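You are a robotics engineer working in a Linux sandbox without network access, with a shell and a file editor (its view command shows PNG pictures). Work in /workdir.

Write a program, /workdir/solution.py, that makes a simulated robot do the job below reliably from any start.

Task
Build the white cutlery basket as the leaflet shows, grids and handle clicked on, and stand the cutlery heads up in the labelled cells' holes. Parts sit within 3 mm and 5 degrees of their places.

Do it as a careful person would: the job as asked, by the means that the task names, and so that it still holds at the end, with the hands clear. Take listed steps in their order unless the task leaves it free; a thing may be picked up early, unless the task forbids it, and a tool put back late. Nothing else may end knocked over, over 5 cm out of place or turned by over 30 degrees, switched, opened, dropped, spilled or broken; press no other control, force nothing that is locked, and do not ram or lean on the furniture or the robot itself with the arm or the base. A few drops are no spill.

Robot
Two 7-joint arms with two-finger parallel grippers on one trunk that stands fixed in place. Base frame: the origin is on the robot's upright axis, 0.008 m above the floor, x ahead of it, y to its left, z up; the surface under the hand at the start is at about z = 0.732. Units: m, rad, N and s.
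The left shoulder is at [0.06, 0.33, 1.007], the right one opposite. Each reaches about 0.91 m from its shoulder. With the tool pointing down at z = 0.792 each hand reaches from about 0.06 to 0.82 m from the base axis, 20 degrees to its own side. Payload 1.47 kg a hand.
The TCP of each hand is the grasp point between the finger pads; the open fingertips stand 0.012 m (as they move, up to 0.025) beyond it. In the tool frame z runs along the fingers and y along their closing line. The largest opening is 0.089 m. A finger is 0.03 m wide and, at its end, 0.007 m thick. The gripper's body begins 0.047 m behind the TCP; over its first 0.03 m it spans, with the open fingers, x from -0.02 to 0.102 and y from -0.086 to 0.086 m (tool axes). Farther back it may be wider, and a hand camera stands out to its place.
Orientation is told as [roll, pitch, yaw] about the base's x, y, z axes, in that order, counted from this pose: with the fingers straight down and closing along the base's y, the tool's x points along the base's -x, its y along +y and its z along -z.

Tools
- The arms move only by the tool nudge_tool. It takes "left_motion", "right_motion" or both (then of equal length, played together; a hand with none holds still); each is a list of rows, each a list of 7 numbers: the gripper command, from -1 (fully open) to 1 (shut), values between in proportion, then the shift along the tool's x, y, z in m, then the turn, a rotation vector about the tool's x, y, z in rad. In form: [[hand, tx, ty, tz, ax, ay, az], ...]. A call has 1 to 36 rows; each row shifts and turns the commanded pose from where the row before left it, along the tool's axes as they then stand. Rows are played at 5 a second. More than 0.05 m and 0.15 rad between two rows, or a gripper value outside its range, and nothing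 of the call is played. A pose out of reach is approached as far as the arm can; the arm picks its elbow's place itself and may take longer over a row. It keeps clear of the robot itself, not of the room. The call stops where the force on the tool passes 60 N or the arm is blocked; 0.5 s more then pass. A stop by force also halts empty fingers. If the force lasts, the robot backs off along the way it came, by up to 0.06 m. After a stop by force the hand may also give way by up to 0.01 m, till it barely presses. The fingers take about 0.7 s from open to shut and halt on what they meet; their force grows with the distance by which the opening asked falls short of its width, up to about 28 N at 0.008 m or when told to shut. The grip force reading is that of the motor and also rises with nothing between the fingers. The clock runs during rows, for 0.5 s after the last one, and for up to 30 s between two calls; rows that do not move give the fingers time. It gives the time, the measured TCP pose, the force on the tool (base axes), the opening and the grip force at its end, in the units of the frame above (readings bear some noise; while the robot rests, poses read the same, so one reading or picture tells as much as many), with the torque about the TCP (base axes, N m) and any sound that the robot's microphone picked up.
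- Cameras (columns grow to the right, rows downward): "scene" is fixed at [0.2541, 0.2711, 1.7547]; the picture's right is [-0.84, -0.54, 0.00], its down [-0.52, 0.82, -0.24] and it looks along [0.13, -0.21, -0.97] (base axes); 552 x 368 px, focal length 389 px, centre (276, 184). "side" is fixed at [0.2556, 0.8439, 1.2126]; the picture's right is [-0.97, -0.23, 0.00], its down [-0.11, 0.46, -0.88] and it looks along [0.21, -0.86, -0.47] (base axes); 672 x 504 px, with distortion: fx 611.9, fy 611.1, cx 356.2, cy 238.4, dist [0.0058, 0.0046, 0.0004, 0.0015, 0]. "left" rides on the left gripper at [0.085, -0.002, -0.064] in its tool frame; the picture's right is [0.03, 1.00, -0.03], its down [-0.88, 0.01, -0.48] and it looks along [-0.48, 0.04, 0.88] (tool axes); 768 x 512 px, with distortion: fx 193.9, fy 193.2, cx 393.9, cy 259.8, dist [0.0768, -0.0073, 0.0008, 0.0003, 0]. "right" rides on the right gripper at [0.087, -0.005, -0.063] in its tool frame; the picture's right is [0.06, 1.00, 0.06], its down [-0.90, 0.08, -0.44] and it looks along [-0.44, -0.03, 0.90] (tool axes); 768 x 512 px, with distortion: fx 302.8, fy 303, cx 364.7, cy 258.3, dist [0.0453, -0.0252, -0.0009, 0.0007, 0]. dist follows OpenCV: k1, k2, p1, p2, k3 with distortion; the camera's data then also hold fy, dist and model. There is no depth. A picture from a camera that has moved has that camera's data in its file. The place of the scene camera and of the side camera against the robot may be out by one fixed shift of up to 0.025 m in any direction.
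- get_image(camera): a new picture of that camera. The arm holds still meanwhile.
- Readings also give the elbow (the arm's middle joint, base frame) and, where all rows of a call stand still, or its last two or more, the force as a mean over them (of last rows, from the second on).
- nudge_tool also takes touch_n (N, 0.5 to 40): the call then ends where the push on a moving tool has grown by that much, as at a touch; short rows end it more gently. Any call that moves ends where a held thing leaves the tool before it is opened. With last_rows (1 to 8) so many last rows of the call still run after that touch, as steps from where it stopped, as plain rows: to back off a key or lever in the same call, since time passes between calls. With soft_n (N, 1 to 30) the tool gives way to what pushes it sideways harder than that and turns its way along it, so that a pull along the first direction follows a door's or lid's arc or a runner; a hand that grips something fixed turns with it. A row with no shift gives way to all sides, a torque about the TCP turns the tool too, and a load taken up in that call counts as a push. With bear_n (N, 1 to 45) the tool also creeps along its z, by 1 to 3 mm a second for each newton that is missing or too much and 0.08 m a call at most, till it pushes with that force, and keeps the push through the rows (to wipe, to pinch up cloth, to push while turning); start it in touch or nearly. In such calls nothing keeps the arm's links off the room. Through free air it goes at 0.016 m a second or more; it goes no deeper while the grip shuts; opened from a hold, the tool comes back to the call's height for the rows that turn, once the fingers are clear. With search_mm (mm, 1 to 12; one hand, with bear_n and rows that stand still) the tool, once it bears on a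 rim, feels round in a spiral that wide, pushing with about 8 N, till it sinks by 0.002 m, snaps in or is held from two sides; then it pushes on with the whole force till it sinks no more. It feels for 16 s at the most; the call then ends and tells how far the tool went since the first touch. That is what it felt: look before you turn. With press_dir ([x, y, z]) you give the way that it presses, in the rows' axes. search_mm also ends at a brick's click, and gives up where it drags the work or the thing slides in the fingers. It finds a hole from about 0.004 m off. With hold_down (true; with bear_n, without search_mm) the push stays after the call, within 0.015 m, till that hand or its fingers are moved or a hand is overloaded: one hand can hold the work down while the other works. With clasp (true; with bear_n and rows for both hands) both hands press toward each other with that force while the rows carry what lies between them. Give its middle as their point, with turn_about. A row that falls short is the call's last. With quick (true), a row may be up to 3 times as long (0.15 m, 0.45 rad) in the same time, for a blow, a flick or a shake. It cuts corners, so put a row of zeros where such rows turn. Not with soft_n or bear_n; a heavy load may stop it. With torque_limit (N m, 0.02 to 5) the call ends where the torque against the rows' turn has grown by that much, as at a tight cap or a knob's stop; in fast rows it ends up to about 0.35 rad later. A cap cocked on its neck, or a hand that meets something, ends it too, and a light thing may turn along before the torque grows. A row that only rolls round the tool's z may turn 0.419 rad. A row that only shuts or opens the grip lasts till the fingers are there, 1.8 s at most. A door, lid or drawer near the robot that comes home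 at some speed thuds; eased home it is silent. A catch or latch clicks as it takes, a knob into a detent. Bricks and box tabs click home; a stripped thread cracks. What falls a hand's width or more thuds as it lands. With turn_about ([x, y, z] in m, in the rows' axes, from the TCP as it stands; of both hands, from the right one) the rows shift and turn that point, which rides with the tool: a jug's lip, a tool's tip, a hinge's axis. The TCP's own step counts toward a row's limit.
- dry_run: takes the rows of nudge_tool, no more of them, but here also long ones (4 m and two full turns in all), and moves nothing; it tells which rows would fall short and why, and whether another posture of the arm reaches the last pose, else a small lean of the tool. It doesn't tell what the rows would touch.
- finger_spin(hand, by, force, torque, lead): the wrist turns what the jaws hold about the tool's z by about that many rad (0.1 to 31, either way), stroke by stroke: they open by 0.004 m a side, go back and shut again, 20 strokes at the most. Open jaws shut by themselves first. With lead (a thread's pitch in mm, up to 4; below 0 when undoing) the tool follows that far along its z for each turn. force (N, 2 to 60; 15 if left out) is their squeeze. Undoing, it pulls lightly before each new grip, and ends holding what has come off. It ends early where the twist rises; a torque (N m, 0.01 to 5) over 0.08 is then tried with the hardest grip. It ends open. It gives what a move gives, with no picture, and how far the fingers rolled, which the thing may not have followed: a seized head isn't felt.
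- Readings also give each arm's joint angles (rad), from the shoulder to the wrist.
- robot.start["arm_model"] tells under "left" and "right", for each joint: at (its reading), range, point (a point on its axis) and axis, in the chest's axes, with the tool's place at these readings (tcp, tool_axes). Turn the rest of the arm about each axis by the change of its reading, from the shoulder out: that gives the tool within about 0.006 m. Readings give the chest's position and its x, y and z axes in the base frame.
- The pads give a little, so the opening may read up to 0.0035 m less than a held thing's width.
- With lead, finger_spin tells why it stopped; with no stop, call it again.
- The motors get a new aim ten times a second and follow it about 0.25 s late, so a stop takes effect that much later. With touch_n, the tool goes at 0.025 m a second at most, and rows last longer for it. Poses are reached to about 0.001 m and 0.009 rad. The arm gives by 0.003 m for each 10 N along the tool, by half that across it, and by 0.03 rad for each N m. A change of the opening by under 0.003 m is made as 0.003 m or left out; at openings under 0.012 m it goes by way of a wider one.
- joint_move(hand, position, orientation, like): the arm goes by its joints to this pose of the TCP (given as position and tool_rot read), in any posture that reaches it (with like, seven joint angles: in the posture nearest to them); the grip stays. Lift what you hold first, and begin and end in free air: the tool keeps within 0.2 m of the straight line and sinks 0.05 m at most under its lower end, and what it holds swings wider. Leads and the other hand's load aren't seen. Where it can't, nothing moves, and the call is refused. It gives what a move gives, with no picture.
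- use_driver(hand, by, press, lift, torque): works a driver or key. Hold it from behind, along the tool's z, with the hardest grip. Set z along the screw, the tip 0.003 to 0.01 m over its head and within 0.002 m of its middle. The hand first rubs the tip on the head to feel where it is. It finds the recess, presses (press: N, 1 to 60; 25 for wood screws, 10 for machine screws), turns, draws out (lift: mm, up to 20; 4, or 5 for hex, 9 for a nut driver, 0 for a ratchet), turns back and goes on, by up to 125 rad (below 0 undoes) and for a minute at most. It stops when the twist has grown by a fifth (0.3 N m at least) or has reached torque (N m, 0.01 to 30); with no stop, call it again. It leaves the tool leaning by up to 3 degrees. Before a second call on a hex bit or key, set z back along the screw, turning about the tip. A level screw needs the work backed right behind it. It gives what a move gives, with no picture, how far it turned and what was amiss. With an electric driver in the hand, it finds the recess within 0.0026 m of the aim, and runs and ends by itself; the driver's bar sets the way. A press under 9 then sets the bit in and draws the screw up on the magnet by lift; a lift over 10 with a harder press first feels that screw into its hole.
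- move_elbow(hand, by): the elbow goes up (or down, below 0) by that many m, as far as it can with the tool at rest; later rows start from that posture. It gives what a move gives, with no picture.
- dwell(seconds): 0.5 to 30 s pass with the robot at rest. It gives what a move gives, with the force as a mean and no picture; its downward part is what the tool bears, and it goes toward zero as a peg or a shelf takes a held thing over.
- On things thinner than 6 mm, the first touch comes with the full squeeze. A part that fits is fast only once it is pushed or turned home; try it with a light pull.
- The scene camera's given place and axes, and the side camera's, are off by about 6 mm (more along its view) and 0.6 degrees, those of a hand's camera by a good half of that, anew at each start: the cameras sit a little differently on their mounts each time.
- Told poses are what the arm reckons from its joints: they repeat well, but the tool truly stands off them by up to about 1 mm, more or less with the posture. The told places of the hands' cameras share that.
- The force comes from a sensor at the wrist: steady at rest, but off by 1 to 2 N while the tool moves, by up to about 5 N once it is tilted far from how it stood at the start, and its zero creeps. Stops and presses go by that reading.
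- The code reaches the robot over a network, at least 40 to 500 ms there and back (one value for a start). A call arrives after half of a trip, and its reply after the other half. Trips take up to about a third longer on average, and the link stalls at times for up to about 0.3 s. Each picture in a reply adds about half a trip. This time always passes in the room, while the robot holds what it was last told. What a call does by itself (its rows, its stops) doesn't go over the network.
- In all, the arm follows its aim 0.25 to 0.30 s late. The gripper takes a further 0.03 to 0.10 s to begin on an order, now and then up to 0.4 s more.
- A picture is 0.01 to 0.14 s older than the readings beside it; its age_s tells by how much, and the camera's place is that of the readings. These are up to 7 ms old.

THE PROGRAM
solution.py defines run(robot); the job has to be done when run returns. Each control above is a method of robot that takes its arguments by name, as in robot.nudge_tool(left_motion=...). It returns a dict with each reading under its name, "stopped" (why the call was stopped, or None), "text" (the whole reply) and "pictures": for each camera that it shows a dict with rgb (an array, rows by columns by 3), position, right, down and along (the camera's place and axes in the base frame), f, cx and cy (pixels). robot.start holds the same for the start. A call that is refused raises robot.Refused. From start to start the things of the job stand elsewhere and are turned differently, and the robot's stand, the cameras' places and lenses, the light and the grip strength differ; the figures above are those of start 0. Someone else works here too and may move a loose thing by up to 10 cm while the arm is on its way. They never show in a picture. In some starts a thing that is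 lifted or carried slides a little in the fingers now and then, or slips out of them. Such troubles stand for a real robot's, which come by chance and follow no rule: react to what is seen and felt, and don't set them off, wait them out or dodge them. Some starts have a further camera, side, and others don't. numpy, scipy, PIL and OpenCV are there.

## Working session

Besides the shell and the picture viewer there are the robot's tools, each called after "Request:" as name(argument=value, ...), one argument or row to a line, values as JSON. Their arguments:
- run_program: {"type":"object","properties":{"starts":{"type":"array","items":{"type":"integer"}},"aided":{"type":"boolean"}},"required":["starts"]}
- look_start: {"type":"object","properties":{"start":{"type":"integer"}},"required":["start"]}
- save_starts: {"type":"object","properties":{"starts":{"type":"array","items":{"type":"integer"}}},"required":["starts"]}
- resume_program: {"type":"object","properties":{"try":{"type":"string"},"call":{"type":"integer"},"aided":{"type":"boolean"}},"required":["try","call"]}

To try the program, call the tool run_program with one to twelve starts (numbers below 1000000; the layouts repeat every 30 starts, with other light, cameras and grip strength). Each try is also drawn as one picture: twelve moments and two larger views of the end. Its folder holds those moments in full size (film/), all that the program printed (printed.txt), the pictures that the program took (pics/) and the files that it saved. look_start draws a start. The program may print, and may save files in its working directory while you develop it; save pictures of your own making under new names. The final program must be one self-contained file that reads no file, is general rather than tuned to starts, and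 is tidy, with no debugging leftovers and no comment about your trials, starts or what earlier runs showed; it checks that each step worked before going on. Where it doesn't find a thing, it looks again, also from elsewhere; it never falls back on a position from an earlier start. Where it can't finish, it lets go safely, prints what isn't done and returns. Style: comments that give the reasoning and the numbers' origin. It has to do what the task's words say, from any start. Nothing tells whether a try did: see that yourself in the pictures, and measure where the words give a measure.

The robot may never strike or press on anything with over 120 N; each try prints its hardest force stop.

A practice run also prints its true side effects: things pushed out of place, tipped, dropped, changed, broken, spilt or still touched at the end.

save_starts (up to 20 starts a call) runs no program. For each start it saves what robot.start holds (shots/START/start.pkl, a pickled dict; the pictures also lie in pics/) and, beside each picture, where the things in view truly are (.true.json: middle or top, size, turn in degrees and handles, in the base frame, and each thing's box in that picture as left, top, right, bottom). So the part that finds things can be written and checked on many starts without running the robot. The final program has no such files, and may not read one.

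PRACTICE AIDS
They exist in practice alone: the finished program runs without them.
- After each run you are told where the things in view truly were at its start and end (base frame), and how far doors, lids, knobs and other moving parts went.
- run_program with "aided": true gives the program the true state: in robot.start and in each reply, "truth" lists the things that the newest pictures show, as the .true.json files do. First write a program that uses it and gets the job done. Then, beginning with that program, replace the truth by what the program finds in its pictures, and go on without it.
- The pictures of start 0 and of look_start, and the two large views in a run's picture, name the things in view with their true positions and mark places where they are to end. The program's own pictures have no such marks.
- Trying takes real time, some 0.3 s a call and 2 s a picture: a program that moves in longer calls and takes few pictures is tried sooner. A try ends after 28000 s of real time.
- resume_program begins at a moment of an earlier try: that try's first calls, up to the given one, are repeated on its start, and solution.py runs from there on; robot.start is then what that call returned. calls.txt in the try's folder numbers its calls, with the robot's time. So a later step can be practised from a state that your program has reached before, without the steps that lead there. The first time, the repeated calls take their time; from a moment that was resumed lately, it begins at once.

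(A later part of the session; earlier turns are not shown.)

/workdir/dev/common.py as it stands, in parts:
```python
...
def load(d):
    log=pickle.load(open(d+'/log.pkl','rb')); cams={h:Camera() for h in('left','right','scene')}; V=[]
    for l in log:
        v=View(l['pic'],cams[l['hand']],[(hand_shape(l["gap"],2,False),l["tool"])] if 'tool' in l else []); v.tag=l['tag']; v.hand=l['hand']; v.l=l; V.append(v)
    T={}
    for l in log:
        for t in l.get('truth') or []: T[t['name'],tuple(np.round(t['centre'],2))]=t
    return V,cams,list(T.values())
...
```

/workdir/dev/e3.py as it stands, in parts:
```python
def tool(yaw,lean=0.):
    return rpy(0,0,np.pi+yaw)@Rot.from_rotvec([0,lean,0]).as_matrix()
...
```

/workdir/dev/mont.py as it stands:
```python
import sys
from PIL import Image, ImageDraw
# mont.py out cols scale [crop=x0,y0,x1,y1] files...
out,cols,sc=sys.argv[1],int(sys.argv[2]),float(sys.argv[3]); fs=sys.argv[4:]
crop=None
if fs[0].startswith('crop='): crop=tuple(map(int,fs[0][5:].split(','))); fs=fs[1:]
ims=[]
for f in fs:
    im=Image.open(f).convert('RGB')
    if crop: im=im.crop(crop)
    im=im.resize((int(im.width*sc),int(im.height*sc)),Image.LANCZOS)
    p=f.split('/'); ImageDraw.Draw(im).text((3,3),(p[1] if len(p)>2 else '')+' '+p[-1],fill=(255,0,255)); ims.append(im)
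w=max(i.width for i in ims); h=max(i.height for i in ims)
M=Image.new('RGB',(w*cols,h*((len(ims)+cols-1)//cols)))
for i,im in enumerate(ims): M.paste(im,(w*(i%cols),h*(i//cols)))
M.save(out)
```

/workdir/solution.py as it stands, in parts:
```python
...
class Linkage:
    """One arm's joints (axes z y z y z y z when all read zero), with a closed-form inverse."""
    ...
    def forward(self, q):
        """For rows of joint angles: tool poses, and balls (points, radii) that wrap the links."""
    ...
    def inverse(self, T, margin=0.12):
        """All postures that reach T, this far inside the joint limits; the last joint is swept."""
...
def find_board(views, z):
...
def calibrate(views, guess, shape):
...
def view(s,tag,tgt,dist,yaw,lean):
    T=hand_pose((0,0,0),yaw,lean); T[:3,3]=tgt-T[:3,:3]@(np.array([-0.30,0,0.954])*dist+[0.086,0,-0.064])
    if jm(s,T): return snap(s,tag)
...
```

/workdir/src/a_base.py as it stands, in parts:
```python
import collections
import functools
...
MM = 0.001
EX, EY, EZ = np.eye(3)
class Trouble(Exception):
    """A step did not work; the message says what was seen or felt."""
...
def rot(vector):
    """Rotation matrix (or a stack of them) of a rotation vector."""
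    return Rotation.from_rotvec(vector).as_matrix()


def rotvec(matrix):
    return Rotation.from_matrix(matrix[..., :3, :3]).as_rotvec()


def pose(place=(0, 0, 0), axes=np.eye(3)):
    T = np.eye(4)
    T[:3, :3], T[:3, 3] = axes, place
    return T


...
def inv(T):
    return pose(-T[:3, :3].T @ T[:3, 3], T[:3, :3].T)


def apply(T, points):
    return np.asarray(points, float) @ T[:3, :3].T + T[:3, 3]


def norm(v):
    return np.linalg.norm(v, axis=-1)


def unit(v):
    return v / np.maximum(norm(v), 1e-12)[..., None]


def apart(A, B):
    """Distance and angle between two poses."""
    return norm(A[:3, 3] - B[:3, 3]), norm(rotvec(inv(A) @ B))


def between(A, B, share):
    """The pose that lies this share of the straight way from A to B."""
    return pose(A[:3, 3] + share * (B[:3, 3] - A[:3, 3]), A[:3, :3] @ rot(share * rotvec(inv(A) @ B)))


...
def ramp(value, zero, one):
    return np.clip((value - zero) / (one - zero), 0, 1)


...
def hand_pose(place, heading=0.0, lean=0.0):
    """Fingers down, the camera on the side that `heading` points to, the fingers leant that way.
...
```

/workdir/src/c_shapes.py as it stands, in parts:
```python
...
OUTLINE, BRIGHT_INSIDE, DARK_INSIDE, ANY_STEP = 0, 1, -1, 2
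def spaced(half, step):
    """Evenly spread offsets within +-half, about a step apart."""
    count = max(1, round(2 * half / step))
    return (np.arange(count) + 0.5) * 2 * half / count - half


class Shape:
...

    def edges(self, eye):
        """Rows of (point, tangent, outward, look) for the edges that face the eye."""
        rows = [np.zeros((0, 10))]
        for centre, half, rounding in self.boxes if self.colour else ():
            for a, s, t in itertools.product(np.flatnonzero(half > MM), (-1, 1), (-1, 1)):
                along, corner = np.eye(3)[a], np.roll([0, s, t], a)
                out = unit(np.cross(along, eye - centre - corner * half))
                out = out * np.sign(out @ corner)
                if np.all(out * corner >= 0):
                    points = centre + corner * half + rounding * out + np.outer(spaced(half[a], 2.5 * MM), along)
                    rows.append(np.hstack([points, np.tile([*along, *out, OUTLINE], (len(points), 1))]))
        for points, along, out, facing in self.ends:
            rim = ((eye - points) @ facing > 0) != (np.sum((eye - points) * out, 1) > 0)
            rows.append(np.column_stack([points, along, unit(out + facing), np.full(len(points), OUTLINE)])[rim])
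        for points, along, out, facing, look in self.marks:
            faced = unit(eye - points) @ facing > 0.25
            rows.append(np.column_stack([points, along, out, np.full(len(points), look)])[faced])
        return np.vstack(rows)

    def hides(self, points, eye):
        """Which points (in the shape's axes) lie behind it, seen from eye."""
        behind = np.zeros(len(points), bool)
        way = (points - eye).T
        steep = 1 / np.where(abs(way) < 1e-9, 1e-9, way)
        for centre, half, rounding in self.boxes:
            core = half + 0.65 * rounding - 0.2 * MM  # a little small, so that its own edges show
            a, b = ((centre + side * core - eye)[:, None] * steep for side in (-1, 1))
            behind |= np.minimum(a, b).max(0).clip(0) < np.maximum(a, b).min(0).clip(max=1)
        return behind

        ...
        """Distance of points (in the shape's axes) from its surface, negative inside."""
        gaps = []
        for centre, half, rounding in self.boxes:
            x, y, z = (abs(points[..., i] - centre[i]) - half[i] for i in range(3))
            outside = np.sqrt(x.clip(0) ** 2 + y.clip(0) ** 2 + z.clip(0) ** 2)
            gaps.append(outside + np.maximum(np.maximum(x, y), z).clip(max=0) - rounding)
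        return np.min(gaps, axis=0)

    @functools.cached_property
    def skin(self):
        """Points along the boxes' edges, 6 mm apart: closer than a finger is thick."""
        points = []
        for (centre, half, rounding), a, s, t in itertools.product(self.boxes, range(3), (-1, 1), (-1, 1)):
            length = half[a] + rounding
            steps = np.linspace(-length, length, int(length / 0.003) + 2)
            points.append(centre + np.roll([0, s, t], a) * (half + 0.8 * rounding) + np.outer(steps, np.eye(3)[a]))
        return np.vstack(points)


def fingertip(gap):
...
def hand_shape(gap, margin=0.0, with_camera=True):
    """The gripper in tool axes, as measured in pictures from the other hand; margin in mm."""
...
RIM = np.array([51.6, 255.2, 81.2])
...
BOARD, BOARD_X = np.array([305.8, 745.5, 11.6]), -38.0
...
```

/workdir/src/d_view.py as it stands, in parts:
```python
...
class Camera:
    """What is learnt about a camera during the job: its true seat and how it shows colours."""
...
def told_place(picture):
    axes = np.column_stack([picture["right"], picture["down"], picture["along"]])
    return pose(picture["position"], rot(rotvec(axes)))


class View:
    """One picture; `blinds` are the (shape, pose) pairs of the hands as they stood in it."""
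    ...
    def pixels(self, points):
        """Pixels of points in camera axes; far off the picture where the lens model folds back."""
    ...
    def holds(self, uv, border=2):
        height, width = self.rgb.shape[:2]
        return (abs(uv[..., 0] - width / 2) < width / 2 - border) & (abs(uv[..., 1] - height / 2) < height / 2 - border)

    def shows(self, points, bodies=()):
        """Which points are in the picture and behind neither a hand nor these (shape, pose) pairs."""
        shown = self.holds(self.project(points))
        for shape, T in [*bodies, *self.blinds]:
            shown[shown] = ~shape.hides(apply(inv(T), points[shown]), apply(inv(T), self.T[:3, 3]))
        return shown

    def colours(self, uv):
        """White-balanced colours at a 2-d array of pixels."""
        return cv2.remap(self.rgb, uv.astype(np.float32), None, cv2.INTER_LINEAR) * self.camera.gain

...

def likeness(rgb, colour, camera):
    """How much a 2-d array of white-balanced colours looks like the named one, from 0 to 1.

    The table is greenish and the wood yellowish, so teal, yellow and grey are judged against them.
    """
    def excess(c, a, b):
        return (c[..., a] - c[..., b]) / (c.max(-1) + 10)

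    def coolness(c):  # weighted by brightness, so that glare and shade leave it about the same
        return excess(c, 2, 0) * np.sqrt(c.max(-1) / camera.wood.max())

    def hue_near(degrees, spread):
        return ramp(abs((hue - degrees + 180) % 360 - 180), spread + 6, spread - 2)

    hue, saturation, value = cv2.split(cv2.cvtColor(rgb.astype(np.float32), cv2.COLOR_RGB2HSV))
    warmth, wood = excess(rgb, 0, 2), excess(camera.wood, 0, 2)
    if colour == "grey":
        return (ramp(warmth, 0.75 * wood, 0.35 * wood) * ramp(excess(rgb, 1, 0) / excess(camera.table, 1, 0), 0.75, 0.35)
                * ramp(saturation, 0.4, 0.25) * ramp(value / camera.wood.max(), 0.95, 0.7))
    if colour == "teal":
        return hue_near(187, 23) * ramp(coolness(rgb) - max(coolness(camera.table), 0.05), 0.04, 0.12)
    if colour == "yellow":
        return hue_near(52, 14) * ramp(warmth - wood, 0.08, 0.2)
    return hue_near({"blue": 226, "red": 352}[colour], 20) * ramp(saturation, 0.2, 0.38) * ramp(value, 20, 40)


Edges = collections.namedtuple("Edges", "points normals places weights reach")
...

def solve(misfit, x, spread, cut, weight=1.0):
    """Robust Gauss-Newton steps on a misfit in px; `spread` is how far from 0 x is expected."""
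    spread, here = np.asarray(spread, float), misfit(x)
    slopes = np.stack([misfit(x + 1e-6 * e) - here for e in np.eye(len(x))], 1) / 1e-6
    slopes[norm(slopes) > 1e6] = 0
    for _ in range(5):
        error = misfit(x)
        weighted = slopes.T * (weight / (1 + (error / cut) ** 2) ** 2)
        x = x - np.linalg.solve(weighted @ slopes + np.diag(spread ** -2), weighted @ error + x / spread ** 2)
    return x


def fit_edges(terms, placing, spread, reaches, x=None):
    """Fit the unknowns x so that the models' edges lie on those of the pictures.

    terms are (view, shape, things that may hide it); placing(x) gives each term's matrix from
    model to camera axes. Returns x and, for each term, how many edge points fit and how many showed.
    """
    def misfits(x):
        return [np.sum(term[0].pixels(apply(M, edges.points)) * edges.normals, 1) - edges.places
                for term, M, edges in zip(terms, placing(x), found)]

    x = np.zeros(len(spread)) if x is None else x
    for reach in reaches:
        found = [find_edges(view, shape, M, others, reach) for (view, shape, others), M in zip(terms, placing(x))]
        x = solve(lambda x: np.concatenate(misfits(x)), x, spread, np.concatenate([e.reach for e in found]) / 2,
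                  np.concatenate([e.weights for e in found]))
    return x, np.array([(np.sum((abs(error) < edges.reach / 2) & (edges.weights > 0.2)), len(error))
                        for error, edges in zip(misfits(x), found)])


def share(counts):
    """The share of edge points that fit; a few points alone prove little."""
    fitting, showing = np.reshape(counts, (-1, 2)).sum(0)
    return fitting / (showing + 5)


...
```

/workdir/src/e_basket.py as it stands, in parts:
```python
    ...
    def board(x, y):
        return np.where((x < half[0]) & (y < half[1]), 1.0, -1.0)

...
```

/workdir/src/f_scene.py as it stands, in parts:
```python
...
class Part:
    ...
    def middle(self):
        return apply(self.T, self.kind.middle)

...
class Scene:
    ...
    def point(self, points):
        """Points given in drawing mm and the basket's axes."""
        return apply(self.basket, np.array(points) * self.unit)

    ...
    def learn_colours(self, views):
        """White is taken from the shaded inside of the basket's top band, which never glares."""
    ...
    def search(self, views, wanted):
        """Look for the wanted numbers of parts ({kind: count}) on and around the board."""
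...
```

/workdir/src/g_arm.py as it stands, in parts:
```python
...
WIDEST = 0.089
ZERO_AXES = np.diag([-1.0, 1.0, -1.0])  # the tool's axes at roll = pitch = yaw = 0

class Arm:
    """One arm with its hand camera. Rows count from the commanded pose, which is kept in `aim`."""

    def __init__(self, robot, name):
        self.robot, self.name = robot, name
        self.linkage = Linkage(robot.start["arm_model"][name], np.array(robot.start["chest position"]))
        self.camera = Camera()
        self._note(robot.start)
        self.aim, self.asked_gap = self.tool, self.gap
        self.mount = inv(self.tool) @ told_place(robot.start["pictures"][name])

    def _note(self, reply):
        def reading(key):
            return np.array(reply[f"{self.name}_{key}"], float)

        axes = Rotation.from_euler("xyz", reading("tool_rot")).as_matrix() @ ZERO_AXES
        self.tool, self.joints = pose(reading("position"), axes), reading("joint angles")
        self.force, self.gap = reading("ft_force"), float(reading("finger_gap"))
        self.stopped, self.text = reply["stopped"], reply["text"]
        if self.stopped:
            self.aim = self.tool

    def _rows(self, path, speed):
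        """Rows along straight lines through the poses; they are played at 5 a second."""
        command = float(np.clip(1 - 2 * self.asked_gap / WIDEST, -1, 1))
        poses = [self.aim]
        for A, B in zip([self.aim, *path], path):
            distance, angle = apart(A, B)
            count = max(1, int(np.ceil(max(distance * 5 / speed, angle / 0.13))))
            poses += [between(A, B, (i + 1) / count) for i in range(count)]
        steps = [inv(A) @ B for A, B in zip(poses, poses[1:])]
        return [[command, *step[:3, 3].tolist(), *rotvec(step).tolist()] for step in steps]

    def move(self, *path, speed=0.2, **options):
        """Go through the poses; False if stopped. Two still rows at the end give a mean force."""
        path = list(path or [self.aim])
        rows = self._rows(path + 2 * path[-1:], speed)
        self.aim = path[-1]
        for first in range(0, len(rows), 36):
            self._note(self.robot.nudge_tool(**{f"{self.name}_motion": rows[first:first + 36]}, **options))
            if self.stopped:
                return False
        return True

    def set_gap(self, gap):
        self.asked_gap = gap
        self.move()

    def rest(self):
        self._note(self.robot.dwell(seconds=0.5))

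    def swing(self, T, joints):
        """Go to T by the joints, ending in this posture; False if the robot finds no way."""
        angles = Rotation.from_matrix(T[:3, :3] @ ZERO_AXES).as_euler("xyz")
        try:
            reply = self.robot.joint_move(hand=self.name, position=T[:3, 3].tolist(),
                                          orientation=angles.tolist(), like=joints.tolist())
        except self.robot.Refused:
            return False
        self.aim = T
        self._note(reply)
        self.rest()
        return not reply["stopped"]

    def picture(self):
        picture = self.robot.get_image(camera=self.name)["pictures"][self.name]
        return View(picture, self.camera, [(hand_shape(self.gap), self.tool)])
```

View /workdir/v/a.png

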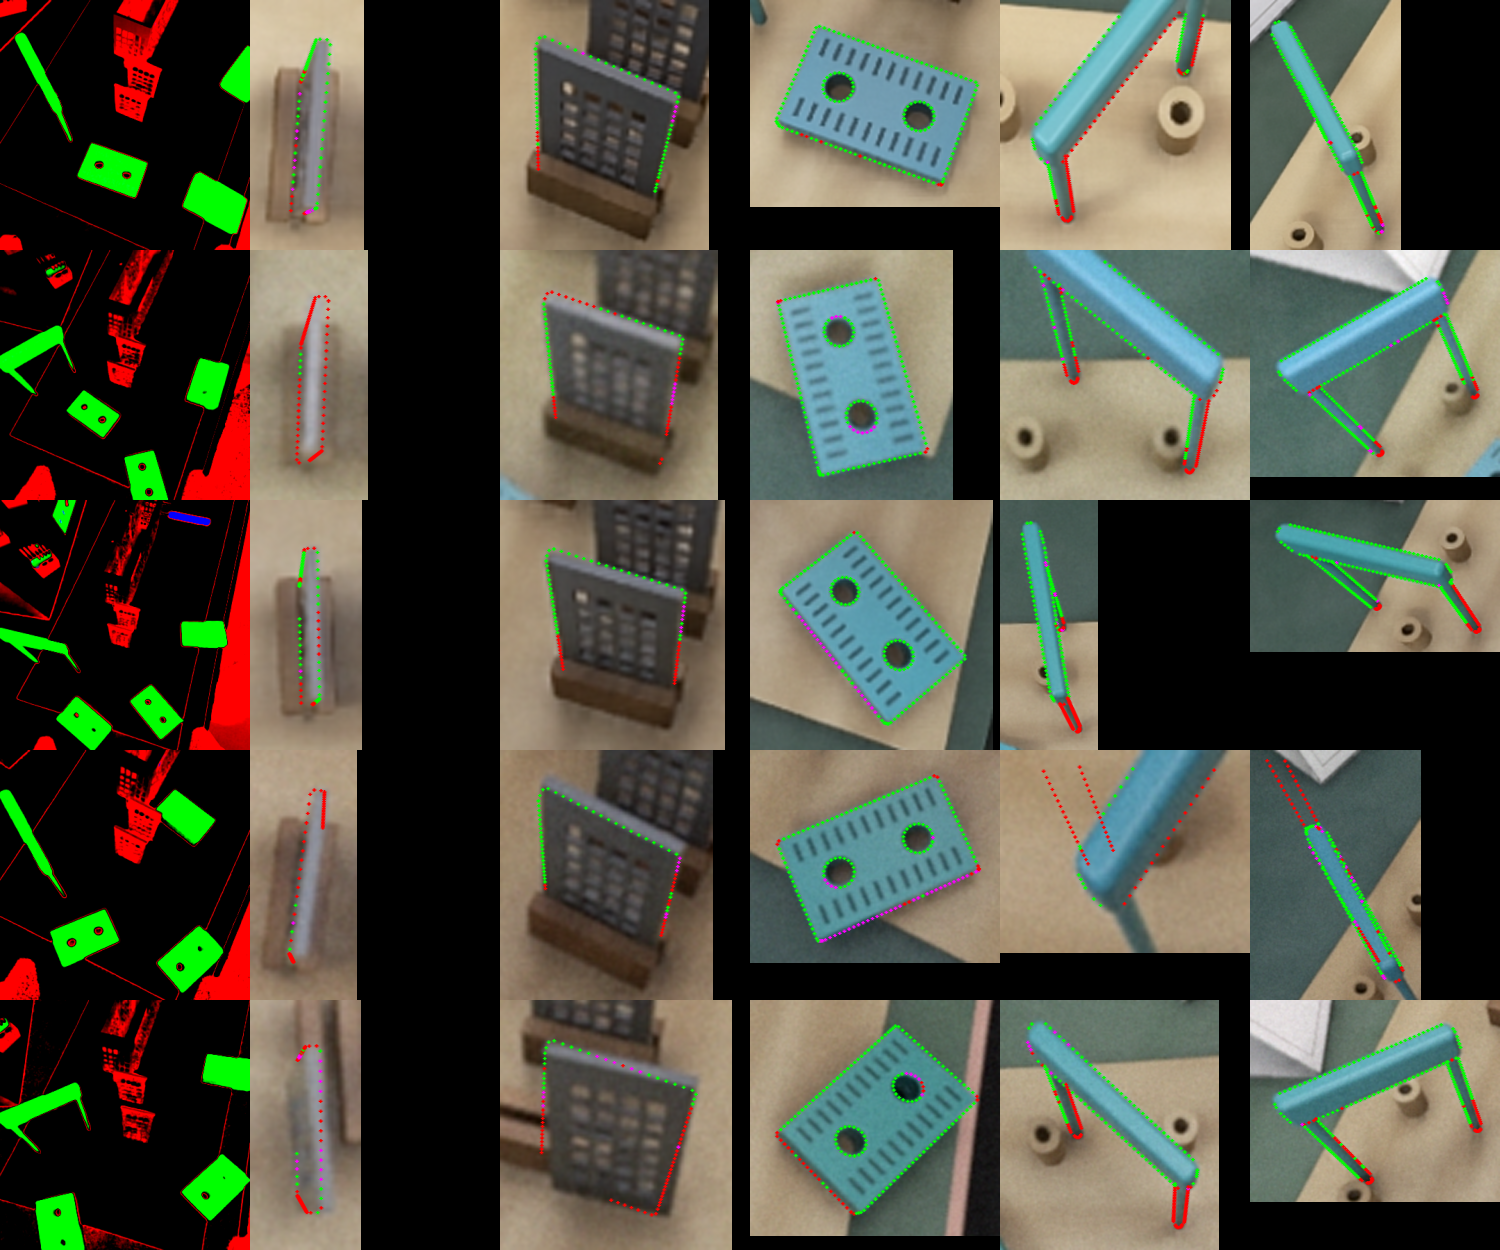

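```bash
cd /workdir && cat > dev/sub.py <<'E'
def sub(f,*pairs):
    f='/workdir/'+f; s=open(f).read()
    for a,b in zip(pairs[::2],pairs[1::2]):
        if isinstance(a,tuple):
            assert s.count(a[0])==1,(f,s.count(a[0]),a[0]); i=s.index(a[0]); j=s.index(a[1],i+1) if a[1] else len(s); s=s[:i]+b+s[j:]
        else:
            assert s.count(a)==1,(f,s.count(a),a); s=s.replace(a,b)
    open(f,'w').write(s)
E
PYTHONPATH=dev python - <<'E'
from sub import sub
sub('src/c_shapes.py',('    def edges(self, eye):','        for points, along, out, facing in self.ends'),'''    def edges(self, eye, up):
        """Rows of (point, tangent, outward, look) for the edges that face the eye.

        The light comes from above, so a face that looks up is brighter than the sides next to it.
        """
        rows = [np.zeros((0, 10))]
        if self.colour:
            points, along, one, two, rounding = self._box_edges
            out = unit(np.cross(along, eye - points))
            out *= np.sign(np.sum(out * (one + two), 1, keepdims=True))
            outline = np.all(out * (one + two) >= 0, axis=1)
            rows.append(np.column_stack([points + rounding * out, along, out, np.full(len(out), OUTLINE)])[outline])
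            for top, side in ((one, two), (two, one)):
                crease = ((rounding[:, 0] == 0) & (top @ up > 0.8) & (np.sum(unit(eye - points) * top, 1) > 0.2)
                          & (np.sum(unit(eye - points) * side, 1) > 0.25))
                rows.append(np.column_stack([points, along, side - top, np.full(len(out), BRIGHT_INSIDE)])[crease])
''','''    def hides(self''','''    @functools.cached_property
    def _box_edges(self):
        """Points along the boxes' edges with their tangents, their two faces' normals and the rounding."""
        rows = []
        for (centre, half, rounding), a, s, t in itertools.product(self.boxes, range(3), (-1, 1), (-1, 1)):
            along, one, two = np.roll(np.diag([1, s, t]), a, axis=1)
            rows += [[*(centre + (one + two) * half + step * along), *along, *one, *two, rounding]
                     for step in spaced(half[a], 2.5 * MM) if half[a] > MM]
        return np.split(np.array(rows), [3, 6, 9, 12], axis=1)

    def hides(self''')
sub('src/d_view.py',('def likeness(','Edges = '),'''def excess(rgb, a, b):
    """By what share of the brightest channel one channel tops another."""
    return (rgb[..., a] - rgb[..., b]) / (brightness(rgb) + 10)


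def brightness(rgb):
    return np.maximum(np.maximum(rgb[..., 0], rgb[..., 1]), rgb[..., 2])


def tint(rgb, colour, camera):
    """A figure that grows toward the named colour, even where blur mixes it with its surroundings."""
    if colour == "grey":
        return -np.maximum(abs(excess(rgb, 0, 2)), abs(excess(rgb, 1, 0)))
    if colour in ("teal", "blue"):  # weighted by brightness, so that glare and shade leave it alike
        return excess(rgb, 2, 0) * np.sqrt(brightness(rgb) / brightness(camera.wood))
    return excess(rgb, 0, 1 if colour == "red" else 2)


def likeness(rgb, colour, camera):
    """How much a 2-d array of white-balanced colours looks like the named one, from 0 to 1.

    The table is greenish and the wood yellowish, so grey, teal and yellow are judged against them.
    """
    def hue_near(degrees, spread):
        return ramp(abs((hue - degrees + 180) % 360 - 180), spread + 6, spread - 2)

    hue, saturation, value = cv2.split(cv2.cvtColor(rgb.astype(np.float32), cv2.COLOR_RGB2HSV))
    own, table, wood = (tint(c, colour, camera) for c in (rgb, camera.table, camera.wood))
    if colour == "grey":
        tinged = np.maximum(excess(rgb, 0, 2) / excess(camera.wood, 0, 2),
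                            excess(rgb, 1, 0) / excess(camera.table, 1, 0))
        return ramp(tinged, 0.8, 0.4) * ramp(saturation, 0.4, 0.25) * ramp(value / brightness(camera.wood), 1.1, 0.8)
    if colour == "teal":
        return hue_near(187, 23) * ramp(own - max(table, 0.05), 0.04, 0.12)
    if colour == "yellow":
        return hue_near(52, 14) * ramp(own - wood, 0.08, 0.2)
    return hue_near({"blue": 226, "red": 352}[colour], 20) * ramp(saturation, 0.2, 0.38) * ramp(value, 20, 40)


''',('Edges = ','def solve('),'''Edges = collections.namedtuple("Edges", "points normals places clarity lengths reach")


def find_edges(view, shape, seen_as, others, reach):
    """Look up to `reach` mm across each visible model edge for the picture's edge.

    seen_as takes model points into camera axes. For each model point it returns the edge's normal
    in the picture, where along it the edge was found and how clearly (0 to 1), how much the point
    counts (less where points crowd in the picture) and the reach in px.
    """
    eye = np.linalg.inv(seen_as)[:3, 3]
    rows = shape.edges(eye, (view.T @ seen_as)[2, :3])
    rows = rows[~shape.hides(rows[:, :3], eye)]
    rows = rows[view.shows(apply(view.T @ seen_as, rows[:, :3]), others)]
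    if len(rows):
        points = apply(seen_as, rows[:, :3])
        reach = np.clip(round(reach * MM * view.focal[0] / np.median(points[:, 2])), 2, 25)
        rows = rows[view.holds(view.pixels(points), reach + 4)]
    if not len(rows):
        return Edges(np.zeros((0, 3)), np.zeros((0, 2)), *np.zeros((4, 0)))
    uv, ahead, outside = (view.pixels(apply(seen_as, rows[:, :3] + 0.1 * MM * d))
                          for d in (0, rows[:, 3:6], rows[:, 6:9]))
    along, look = unit(ahead - uv), rows[:, 9:]
    normals = along[:, ::-1] * [1, -1]
    normals *= np.sign(np.sum(normals * (outside - uv), 1, keepdims=True))
    offsets = np.arange(-reach - 2.5, reach + 2.6, 0.5)
    line = uv[:, None] + offsets[:, None] * normals[:, None]
    profile = sum(view.colours(line + side * along[:, None]) for side in (-1, 0, 1)) / 3
    slope = profile[:, 4:-6] - profile[:, 6:-4]
    # Blue counts most in brightness: there the white rim differs most from the wood.
    strength = np.where(abs(look) == 1, look * (slope @ [0.3, 0.6, 0.8]), norm(slope))
    score = strength.clip(0)
    if shape.colour:  # colour is more blurred than brightness, so it is read 2.5 px to either side
        like, own = likeness(profile, shape.colour, view.camera), tint(profile, shape.colour, view.camera)
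        fitting = np.maximum(like[:, :-10] * (1 - 0.7 * like[:, 10:]), 0.7 * ramp(own[:, :-10] - own[:, 10:], 0.03, 0.15))
        score = np.where(look == OUTLINE, score * fitting, score)
    peak = (strength[:, 1:-1] >= strength[:, :-2]) & (strength[:, 1:-1] > strength[:, 2:])
    score, offsets = score[:, 1:-1] * peak, offsets[6:-6]
    best, row = np.argmax(np.sqrt(score) * np.exp(-(offsets / reach) ** 2), 1), np.arange(len(rows))
    before, top, after = (strength[row, best + i] for i in range(3))
    found = offsets[best] + np.clip(0.25 * (before - after) / np.minimum(before - 2 * top + after, -1e-6), -0.3, 0.3)
    # Grain makes steps of up to 3 grey levels a pixel; from 10 on an edge is certain.
    return Edges(rows[:, :3], normals, np.sum(normals * uv, 1) + found, ramp(score[row, best], 3, 10),
                 ramp(norm(ahead - uv), 0, 0.12), np.full(len(rows), reach))


''','np.concatenate([e.weights for e in found]))','np.concatenate([e.clarity * e.lengths for e in found]))',
('    return x, np.array([(np.sum((abs(error)','def share'),'''    return x, np.array([(e.lengths @ ((abs(error) < e.reach / 2) & (e.clarity > 0.2)), e.lengths.sum())
                        for error, e in zip(misfits(x), found)])


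''')
sub('src/g_arm.py',('class Arm:','    def _rows'),'''class Arm:
    """One arm with its hand camera and the part that it holds (`held` is its pose in tool axes).

    Rows count from the commanded pose, not from the measured one, so that is kept in `aim`.
    """

    def __init__(self, robot, name):
        self.robot, self.name = robot, name
        self.linkage = Linkage(robot.start["arm_model"][name], np.array(robot.start["chest position"]))
        self.camera = Camera()
        self.part = self.held = self.width = None
        self.heard_snap = False
        self._note(robot.start)
        self.aim, self.asked_gap = self.tool, self.gap
        self.mount = inv(self.tool) @ told_place(robot.start["pictures"][name])

    def _note(self, reply):
        def reading(key):
            return np.array(reply[f"{self.name}_{key}"], float)

        axes = Rotation.from_euler("xyz", reading("tool_rot")).as_matrix() @ ZERO_AXES
        self.tool, self.joints = pose(reading("position"), axes), reading("joint angles")
        self.force, self.gap = reading("ft_force"), float(reading("finger_gap"))
        self.heard_snap |= any(sound in str(reply.get("heard")) for sound in ("snap", "click"))
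        if self.part:
            self.part.T = self.tool @ self.held

    def _check_load(self):
        # The pads give by under 1 mm on these parts; on nothing, they go on shutting.
        if self.part and self.gap < self.width - 0.0025:
            name, self.part = self.part.kind.name, None
            raise Trouble(f"the {name} left the {self.name} hand")

    def bodies(self, T=None):
        """The hand and its load as (shape, pose) pairs, with the tool at T or where it is."""
        T = self.tool if T is None else T
        return [(hand_shape(self.gap), T), *(self.part.bodies(T @ self.held) if self.part else ())]

''',('    def _rows',None),'''    def move(self, *path, speed=0.2, **options):
        """Go along straight lines through the poses; False if the call was stopped.

        Rows are played at 5 a second. Two still rows at the end give a mean force.
        """
        poses = [self.aim]
        for A, B in zip([self.aim, *path], path):
            distance, angle = apart(A, B)
            count = max(1, int(np.ceil(max(distance * 5 / speed, angle / 0.13))))
            poses += [between(A, B, (i + 1) / count) for i in range(count)]
        poses += 2 * poses[-1:]
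        command = float(np.clip(1 - 2 * self.asked_gap / WIDEST, -1, 1))
        for first in range(0, len(poses) - 1, 36):
            pairs = list(itertools.pairwise(poses[first:first + 37]))
            rows = [[command, *(inv(A) @ B)[:3, 3].tolist(), *rotvec(inv(A) @ B).tolist()] for A, B in pairs]
            reply = self.robot.nudge_tool(**{f"{self.name}_motion": rows}, **options)
            self._note(reply)
            self.aim = self.tool if reply["stopped"] else pairs[-1][1]
            if "on the row's line" in (reply["stopped"] or ""):
                self.aim = min((between(A, B, s) for A, B in pairs for s in np.linspace(0, 1, 21)),
                               key=lambda T: norm(T[:3, 3] - self.tool[:3, 3]))
            self._check_load()
            if reply["stopped"]:
                return False
        return True

    def feel(self, *path, force=4.0, speed=0.025):
        """Move until a touch; the force reading is off by up to 2 N on the way."""
        return self.move(*path, speed=speed, touch_n=force)

    def set_gap(self, gap):
        if gap != self.asked_gap:
            self.asked_gap = gap
            self.move(self.aim, self.aim)

    def swing(self, T, joints):
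        """Go to T by the joints, ending in this posture; False if the robot finds no way."""
        with warnings.catch_warnings(action="ignore"):  # a level tool has no unique angles; any will do
            angles = Rotation.from_matrix(T[:3, :3] @ ZERO_AXES).as_euler("xyz")
        try:
            reply = self.robot.joint_move(hand=self.name, position=T[:3, 3].tolist(),
                                          orientation=angles.tolist(), like=joints.tolist())
        except self.robot.Refused:
            return False
        self._note(self.robot.dwell(seconds=0.5))
        self.aim = self.tool if reply["stopped"] else T
        self._check_load()
        return not reply["stopped"]
''')
E
cat > src/h_rig.py <<'E'


# ----------------------------------------------------------------------------------------------
# Moving both arms among the things
# ----------------------------------------------------------------------------------------------

TRAVEL_HEIGHT = 0.115  # over the board: above any loose part, wherever it may have been put
SIGHT_LEAN = 0.305     # the cameras' freest line of sight is this far from the fingers' direction

Stance = collections.namedtuple("Stance", "T joints cost")


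def cheapest(options, complete):
    """The best of (cost, option) pairs. complete(option) is slow and gives None or (more cost, result)."""
    best_cost, best = np.inf, None
    for cost, option in sorted(options, key=lambda pair: pair[0]):
        if cost >= best_cost - 0.3:  # a gain smaller than this is not worth the search
            break
        found = complete(option)
        if found and cost + found[0] < best_cost:
            best_cost, best = cost + found[0], found[1]
    return best


class Space:
    """Clearance from the room, from (shape, pose) pairs and from arms given as (arm, joints)."""

    def __init__(self, scene, bodies, arms=()):
        self.scene = scene
        self.points = np.vstack([np.full((1, 3), 9.0)] + [apply(T, shape.skin) for shape, T in bodies])
        self.radii = np.zeros(len(self.points))
        for arm, joints in arms:
            _, balls, radii = arm.linkage.forward(joints)
            self.points, self.radii = np.vstack([self.points, balls[0]]), np.append(self.radii, radii)

    def room(self, points):
        """Distance from the top, the wall beyond the table's right end and the leaflet behind the board."""
        if not self.scene:
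            return points[..., 1] + 0.49
        x, y, z = np.moveaxis(apply(inv(self.scene.basket), points), -1, 0)
        depth, length, height = BOARD * self.scene.unit
        beside = (abs(x - BOARD_X * self.scene.unit) > depth / 2 + 0.003) | (abs(y) > length / 2 + 0.003)
        leaflet = np.maximum(0.8 * (0.16 + 0.72 * z - x), np.maximum(abs(y) - 0.3, z - 0.27))
        return np.minimum(z + beside * height, np.minimum(y + 0.63, leaflet))

    def gap(self, bodies):
        gaps = []
        for shape, T in bodies:
            points = apply(inv(T), self.points)
            near = np.all((points > shape.skin.min(0) - 0.1) & (points < shape.skin.max(0) + 0.1), axis=1)
            gaps += [np.min(shape.distance(points[near]) - self.radii[near], initial=0.1),
                     self.room(apply(T, shape.skin)).min()]
        return min(gaps)

    def link_gap(self, arm, joints):
        _, (balls,), radii = arm.linkage.forward(joints)
        return min((norm(balls[:, None] - self.points) - self.radii - radii[:, None]).min(),
                   (self.room(balls) - radii).min())

    def stance(self, arm, T, near=None):
        """The best free posture that reaches T, or the one that follows on from `near`; else None."""
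        linkage = arm.linkage
        q = linkage.inverse(T)
        if not len(q):
            return None
        _, balls, radii = linkage.forward(q)
        room = (self.room(balls) - radii).min(1)
        slack = np.minimum(q - linkage.low, linkage.high - q).min(1)
        # Best is an untwisted arm with its elbow up and bent, off the wall and off its joint limits.
        cost = (0.5 * abs(q[:, 2]) + 5 * (q[:, 5] < 0) + 2 * ramp(balls[:, 0, 2] - linkage.shoulder[2], 0.1, -0.05)
                + 2 * ramp(room, 0.05, 0) + 2 * ramp(slack, 0.35, 0.1) + 2 * ramp(q[:, 3], 1.15, 0.6)
                + 2 * (abs(q[:, 0]) > 2))
        order = cost + 0.15 * norm(q - arm.joints) if near is None else norm(q - near) + 0.3 * cost
        for i in np.argsort(order + 99 * (room < 0.005))[:40:8]:
            if self.link_gap(arm, q[i]) > 0.005 and (near is None or abs(q[i] - near).max() < 0.9):
                return Stance(T, q[i], cost[i])
        return None


class Rig:
    """Both arms. Long ways go by the joints, so that the elbows' places are chosen here."""

    def __init__(self, robot):
        self.left, self.right = self.arms = Arm(robot, "left"), Arm(robot, "right")
        self.scene = None

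    def other(self, arm):
        return self.right if arm is self.left else self.left

    def space(self, arm):
        other = self.other(arm)
        things = self.scene.bodies(arm.part) if self.scene else []
        return Space(self.scene, things + other.bodies(), [(other, other.joints)])

    def height(self, arm, T):
        """How high the lowest point of the hand and its load would be over the board."""
        lowest = min(apply(place, shape.skin)[:, 2].min() for shape, place in arm.bodies(T))
        return lowest - self.scene.basket[2, 3] if self.scene else np.inf

    def picture(self, arm):
        picture = arm.robot.get_image(camera=arm.name)["pictures"][arm.name]
        return View(picture, arm.camera, [(hand_shape(a.gap, 2.0, a is not arm), a.tool) for a in self.arms])

    def _ways_out(self, arm, stance, space):
        """Stances in free air that a straight line joins to this one, with their distances."""
        T, ways = stance.T, []
        up = EZ * max(0.0, TRAVEL_HEIGHT - self.height(arm, T))
        home, tight = unit((arm.linkage.shoulder - T[:3, 3]) * [1, 1, 0]), space.gap(arm.bodies(T))
        steps = [0 * EZ] + [d * way for d in (0.04, 0.09, 0.16) for way in (-T[:3, 2], EZ, unit(EZ + home), home)]
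        for step in np.unique(np.round(steps, 2), axis=0):
            out = pose(up + step) @ T
            if all(space.gap(arm.bodies(between(T, out, s))) > min(tight - MM, 0.012) for s in (1, 0.6, 0.3)):
                way = space.stance(arm, out, stance.joints)
                if way:
                    ways.append(way._replace(cost=norm(step) + 0.02 * way.cost))
        return ways

    def _swing_is_free(self, arm, start, end, space):
        q = np.linspace(start, end, int(abs(end - start).max() / 0.07) + 3)
        return all(self.height(arm, T) > TRAVEL_HEIGHT - 0.008 and space.gap(arm.bodies(T)) > 0.01
                   and space.link_gap(arm, joints) > 0 for T, joints in zip(arm.linkage.forward(q)[0][1:], q[1:]))

    def travel_over(self, arm, stance):
        """Swing to free air next to the stance, from where a straight line leads to it."""
        space = self.space(arm)
        pairs = itertools.product(self._ways_out(arm, Stance(arm.aim, arm.joints, 0), space),
                                  self._ways_out(arm, stance, space))
        pairs = sorted(pairs, key=lambda pair: pair[0].cost + pair[1].cost)
        free = (pair for pair in pairs if self._swing_is_free(arm, pair[0].joints, pair[1].joints, space))
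        for start, end in itertools.islice(free, 6):
            if apart(arm.aim, start.T)[0] > MM and not arm.move(start.T):
                raise Trouble(f"the {arm.name} hand was stopped on its way up")
            if arm.swing(end.T, end.joints):
                return
        if self.is_parked(self.other(arm)):
            raise Trouble(f"no free way for the {arm.name} hand")
        self.park(self.other(arm))
        self.travel_over(arm, stance)

    def travel(self, arm, stance):
        self.travel_over(arm, stance)
        if apart(arm.aim, stance.T)[0] > MM and not arm.move(stance.T, speed=0.1):
            raise Trouble(f"the {arm.name} hand was stopped on its way in")

    @staticmethod
    def park_pose(arm):
        return hand_pose(arm.linkage.shoulder * [1, 0.9, 1] + [0.33, 0.05, 0.08], 0, SIGHT_LEAN)

    def is_parked(self, arm):
        return arm.parking or apart(arm.tool, self.park_pose(arm))[0] < 0.01

    def park(self, arm):
        stance = self.space(arm).stance(arm, self.park_pose(arm))
        if not stance:
            raise Trouble(f"no room to park the {arm.name} hand")
        arm.parking = True
        try:
            self.travel(arm, stance)
        finally:
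            arm.parking = False

    def vantage(self, arm, points, azimuth, tilt, distance, space, blinds):
        """A stance from which the camera sees the points past the blinds, about as asked.

        The line of sight is tilted from straight down toward the azimuth, which is in the basket's axes.
        """
        def complete(option):
            aside, steeper, farther, heading = option
            swing = rot((tilt + steeper) * rot(EZ * (yaw + azimuth + aside)) @ -EY)
            eye = points.mean(0) + swing @ EZ * distance * farther
            axes = swing @ hand_pose(eye, heading, SIGHT_LEAN)[:3, :3]
            T = pose(eye - axes @ arm.mount[:3, 3], axes)
            if self.height(arm, T) < TRAVEL_HEIGHT or space.gap(arm.bodies(T)) < 0.025:
                return None
            stance = space.stance(arm, T)
            hidden = np.any([s.hides(apply(inv(B), points), apply(inv(B), eye)) for s, B in blinds], axis=0)
            return stance and (0.3 * stance.cost + 3 * np.mean(hidden), stance)

        yaw = rotvec(self.scene.basket)[2]
        options = itertools.product((0, 0.25, -0.25, 0.5, -0.5, 0.9, -0.9), (0, 0.2, -0.2, 0.4, -0.4, 0.7),
                                    (1, 1.2, 1.5), (0, 0.7, -0.7))
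        return cheapest((((abs(a) + abs(s) + 2 * (f - 1) + 0.3 * abs(h)), (a, s, f, h)) for a, s, f, h in options), complete)

    def look(self, arm, points, sights):
        """Pictures of the points along each (azimuth, tilt, distance) that can be had."""
        views = []
        for sight in sights:
            stance = self.vantage(arm, points, *sight, self.space(arm), self.other(arm).bodies())
            if stance:
                with contextlib.suppress(Trouble):
                    self.travel(arm, stance)
                    views.append(self.picture(arm))
        return views
E
sed -i 's/^import collections/import collections\nimport contextlib/' src/a_base.py
sed -i 's/self.heard_snap = False/self.heard_snap = self.parking = False/' src/g_arm.py
cat > src/j_job.py <<'E'


# ----------------------------------------------------------------------------------------------
# The job
# ----------------------------------------------------------------------------------------------

NUMBERS = {"divider": 2, "grid": 3, "handle": 1, "fork": 2, "spoon": 2, "teaspoon": 2}


class Job:
    def __init__(self, robot):
        self.rig = Rig(robot)
        self.scene = self.seats = None

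    def overview(self):
        """Pictures from high up that show the whole board, and the basket's rough pose in them."""
        views = []
        for ahead, lean in ((0.42, 0.4), (0.5, 0.6), (0.33, 0.3)):
            for arm in self.rig.arms:
                T = hand_pose(arm.linkage.shoulder * [1, 0.7, 1] + [ahead, 0.05, 0.11], 0, lean)
                stance = self.rig.space(arm).stance(arm, T)
                if stance:
                    arm.swing(T, stance.joints)
            views += [self.rig.picture(arm) for arm in self.rig.arms]
            score, guess = find_board(views, 0.75)
            if score > 0.4:
                return views, guess
        raise Trouble("the board was not found")

    def zone_views(self, arm, middle):
        """Pictures of a patch of the board from the left, the right, above and the front."""
        side = 1 if arm is self.rig.left else -1
        return self.rig.look(arm, middle[None], [(side * 1.3, 0.5, 0.29), (0, 0, 0.3), (-side * 1.4, 0.6, 0.28),
                                                 (0, 0.7, 0.28)])

    def survey(self):
        rig = self.rig
        far, guess = self.overview()
        rig.scene, close = Scene(guess, 1.0), []
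        for arm, side in ((rig.right, -1), (rig.left, 1)):
            close += rig.look(arm, rig.scene.point([[0, 0, RIM[2]]]),
                              [(side * 1.5, 0.6, 0.24), (0, 0, 0.19), (0, 0.65, 0.2), (-side * 1.4, 0.6, 0.25)])
            far += self.zone_views(arm, rig.scene.point([-50, side * 260, 20]))
            rig.park(arm)
        basket, scale, quality = calibrate(close, far, guess)
        if quality < FOUND:
            raise Trouble("the basket's rim was not found")
        rig.scene = self.scene = Scene(basket, scale)
        self.scene.learn_colours(close + far)
        self.scene.search(close + far, {kind: NUMBERS[kind.name] for kind in self.scene.kinds})
E
cat > dev/spy.py <<'E'


import pickle,time,os,sys,io,traceback
np.set_printoptions(suppress=True,precision=2,linewidth=200)
class Spy:
    def __init__(s,r): s.r=r; s.start=r.start; s.Refused=r.Refused; s.n=0; s.f=open('trace.txt','w'); s.clock=0; s.truth=None
    def __getattr__(s,name):
        if name.startswith('__'): raise AttributeError(name)
        def call(**k):
            s.n+=1
            try: o=getattr(s.r,name)(**k)
            except s.r.Refused as e: P('REFUSED',name,k.get('hand'),str(e)[:150]); raise
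            s.clock=o.get('clock',s.clock); s.truth=o.get('truth') or s.truth
            ex={a:str(v)[:220] for a,v in o.items() if not a.startswith(('left','right','chest','stopped in')) and a not in('text','pictures','truth','clock','arm_model') and v and 'as was asked' not in str(v)}
            if ex: P('!!',name,ex)
            if name=='joint_move':
                d=abs(np.array(o[k['hand']+'_joint angles'])-k['like']).max()
                if d>0.3: P('!! posture differs',np.array(k['like']),o[k['hand']+'_joint angles'])
            s.last=o
            return o
        return call
def P(*a): print(SPY.n,'%.0fs'%SPY.clock,*[round(float(v),2) if isinstance(v,(float,np.floating)) else v for v in a],file=SPY.f,flush=True)
class Pk(pickle.Pickler):
    def persistent_id(s,o):
        if isinstance(o,Spy): return 'SPY'
        if isinstance(o,type) and globals().get(o.__name__) is o and o.__name__!='Rotation': return o.__name__
        if isinstance(o,np.ndarray) and o.ndim==3 and id(o) in PICS: return PICS[id(o)][0]
class Un(pickle.Unpickler):
    def persistent_load(s,p):
        if not p.endswith('.png'): return globals().get(p)
        a=cv2.imread(p)[...,::-1].astype(np.float32); PICS[id(a)]=(p,None); return a
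PICS={}
def dump(name,o):
    os.makedirs('st',exist_ok=True); Pk(open('st/%03d_%s.pkl'%(SPY.n,name),'wb')).dump(o)
def undump(f): return Un(open(f,'rb')).load()
def wrapm(cls,name,before=None,after=None):
    f=getattr(cls,name) if cls else globals()[name]
    def g(*a,**k):
        if before: before(*a,**k)
        t=time.process_time(); r=f(*a,**k)
        if after: after(r,time.process_time()-t,*a,**k)
        return r
    setattr(cls,name,g) if cls else globals().__setitem__(name,g)
def _pic(v,t,rig,arm):
    os.makedirs('im',exist_ok=True); v.n=SPY.n; v.hand=arm.name; f=os.path.abspath('im/%03d_%s.png'%(SPY.n,arm.name)); cv2.imwrite(f,v.rgb[...,::-1].astype('u1'),[cv2.IMWRITE_PNG_COMPRESSION,1]); PICS[id(v.rgb)]=(f,None)
def where(S,T): return '%s tilt%.0f yaw%.0f'%((apply(inv(S.basket),T[:3,3])*1000).round(1),np.degrees(np.arccos(np.clip(T[2,2],-1,1))),np.degrees(np.arctan2(-T[0,1],T[1,1])))
def hooks():
    wrapm(Rig,'picture',after=_pic)
    wrapm(None,'calibrate',lambda *a:dump('calib',a),lambda r,t,c,f,g:P('calib',len(c),len(f),r[0][:3,3]*1000,'k %.4f'%r[1],r[2],'cpu',t))
E
cat > dev/e9.py <<'E'
def run(robot):
    global SPY
    SPY=Spy(robot); hooks(); Scene.search=lambda s,views,wanted:dump('search',(s,views,wanted))
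    job=Job(SPY); job.survey(); dump('job',job); P('end',time.process_time())
E
cat src/*.py dev/spy.py dev/e9.py > solution.py; python -c "exec(open('solution.py').read())"; df -h /workdir | tail -1
```

```text
/dev/vda        252G  2.1G   80G   3% /
```

Request:
run_program(
  starts=[9],
  aided=true,
)

```text
start 9: the program ran to its end; ended at 86 s after 59 calls; force stops 0; side effects: none; picture: runs/012_start9/film.png
truly, at the start (base frame, m): grey divider middle [0.648, 0.264, 0.794], turned -64.0 degrees; grey divider middle [0.663, 0.242, 0.794], turned -79.0 degrees; blue fork middle [0.718, -0.106, 0.772], turned -79.0 degrees; blue fork middle [0.74, -0.217, 0.772], turned -79.0 degrees; red spoon middle [0.745, -0.254, 0.772], turned -79.0 degrees; red spoon middle [0.724, -0.144, 0.772], turned -79.0 degrees; yellow teaspoon middle [0.716, -0.184, 0.772], turned -79.0 degrees; yellow teaspoon middle [0.73, -0.296, 0.772], turned -79.0 degrees; teal grid middle [0.509, 0.426, 0.762], turned 167.0 degrees; teal grid middle [0.557, 0.081, 0.763], turned 107.0 degrees; teal grid middle [0.662, 0.437, 0.763], turned 152.0 degrees; teal handle middle [0.74, 0.378, 0.805], turned -120.0 degrees
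truly, at the end (base frame, m): grey divider middle [0.648, 0.264, 0.794], turned -64.0 degrees; grey divider middle [0.663, 0.242, 0.794], turned -79.0 degrees; blue fork middle [0.718, -0.106, 0.772], turned -79.0 degrees; blue fork middle [0.74, -0.217, 0.772], turned -79.0 degrees; red spoon middle [0.745, -0.254, 0.772], turned -79.0 degrees; red spoon middle [0.724, -0.144, 0.772], turned -79.0 degrees; yellow teaspoon middle [0.716, -0.184, 0.772], turned -79.0 degrees; yellow teaspoon middle [0.73, -0.296, 0.772], turned -79.0 degrees; teal grid middle [0.509, 0.426, 0.762], turned 167.0 degrees; teal grid middle [0.557, 0.081, 0.763], turned 107.0 degrees; teal grid middle [0.662, 0.437, 0.763], turned 152.0 degrees; teal handle middle [0.74, 0.378, 0.805], turned -120.0 degrees
```

```bash
cd /workdir && cat runs/012_start9/trace.txt; ls runs/012_start9 runs/012_start9/st; tail -2 runs/012_start9/calls.txt; du -sh runs/012_start9; python dev/mont.py v/a.png 5 0.4 runs/012_start9/im/*.png
```

```text
51 72s !! posture differs [-1.49 -0.01  1.12  2.34  1.09  0.8  -1.08] [-0.6, -0.009, 0.232, 2.347, 1.096, 0.785, -1.084]
59 86s calib 8 10 [735.55  75.24 754.95] k 1.0351 0.97 cpu 8.2
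59 86s end 11.92
runs/012_start9:
calls.txt
film
film.png
im
pics
printed.txt
solution.py
st
trace.txt

runs/012_start9/st:
059_calib.pkl
059_job.pkl
059_search.pkl
58 84.9 s joint_move
59 86.0 s dwell
25M	runs/012_start9
```

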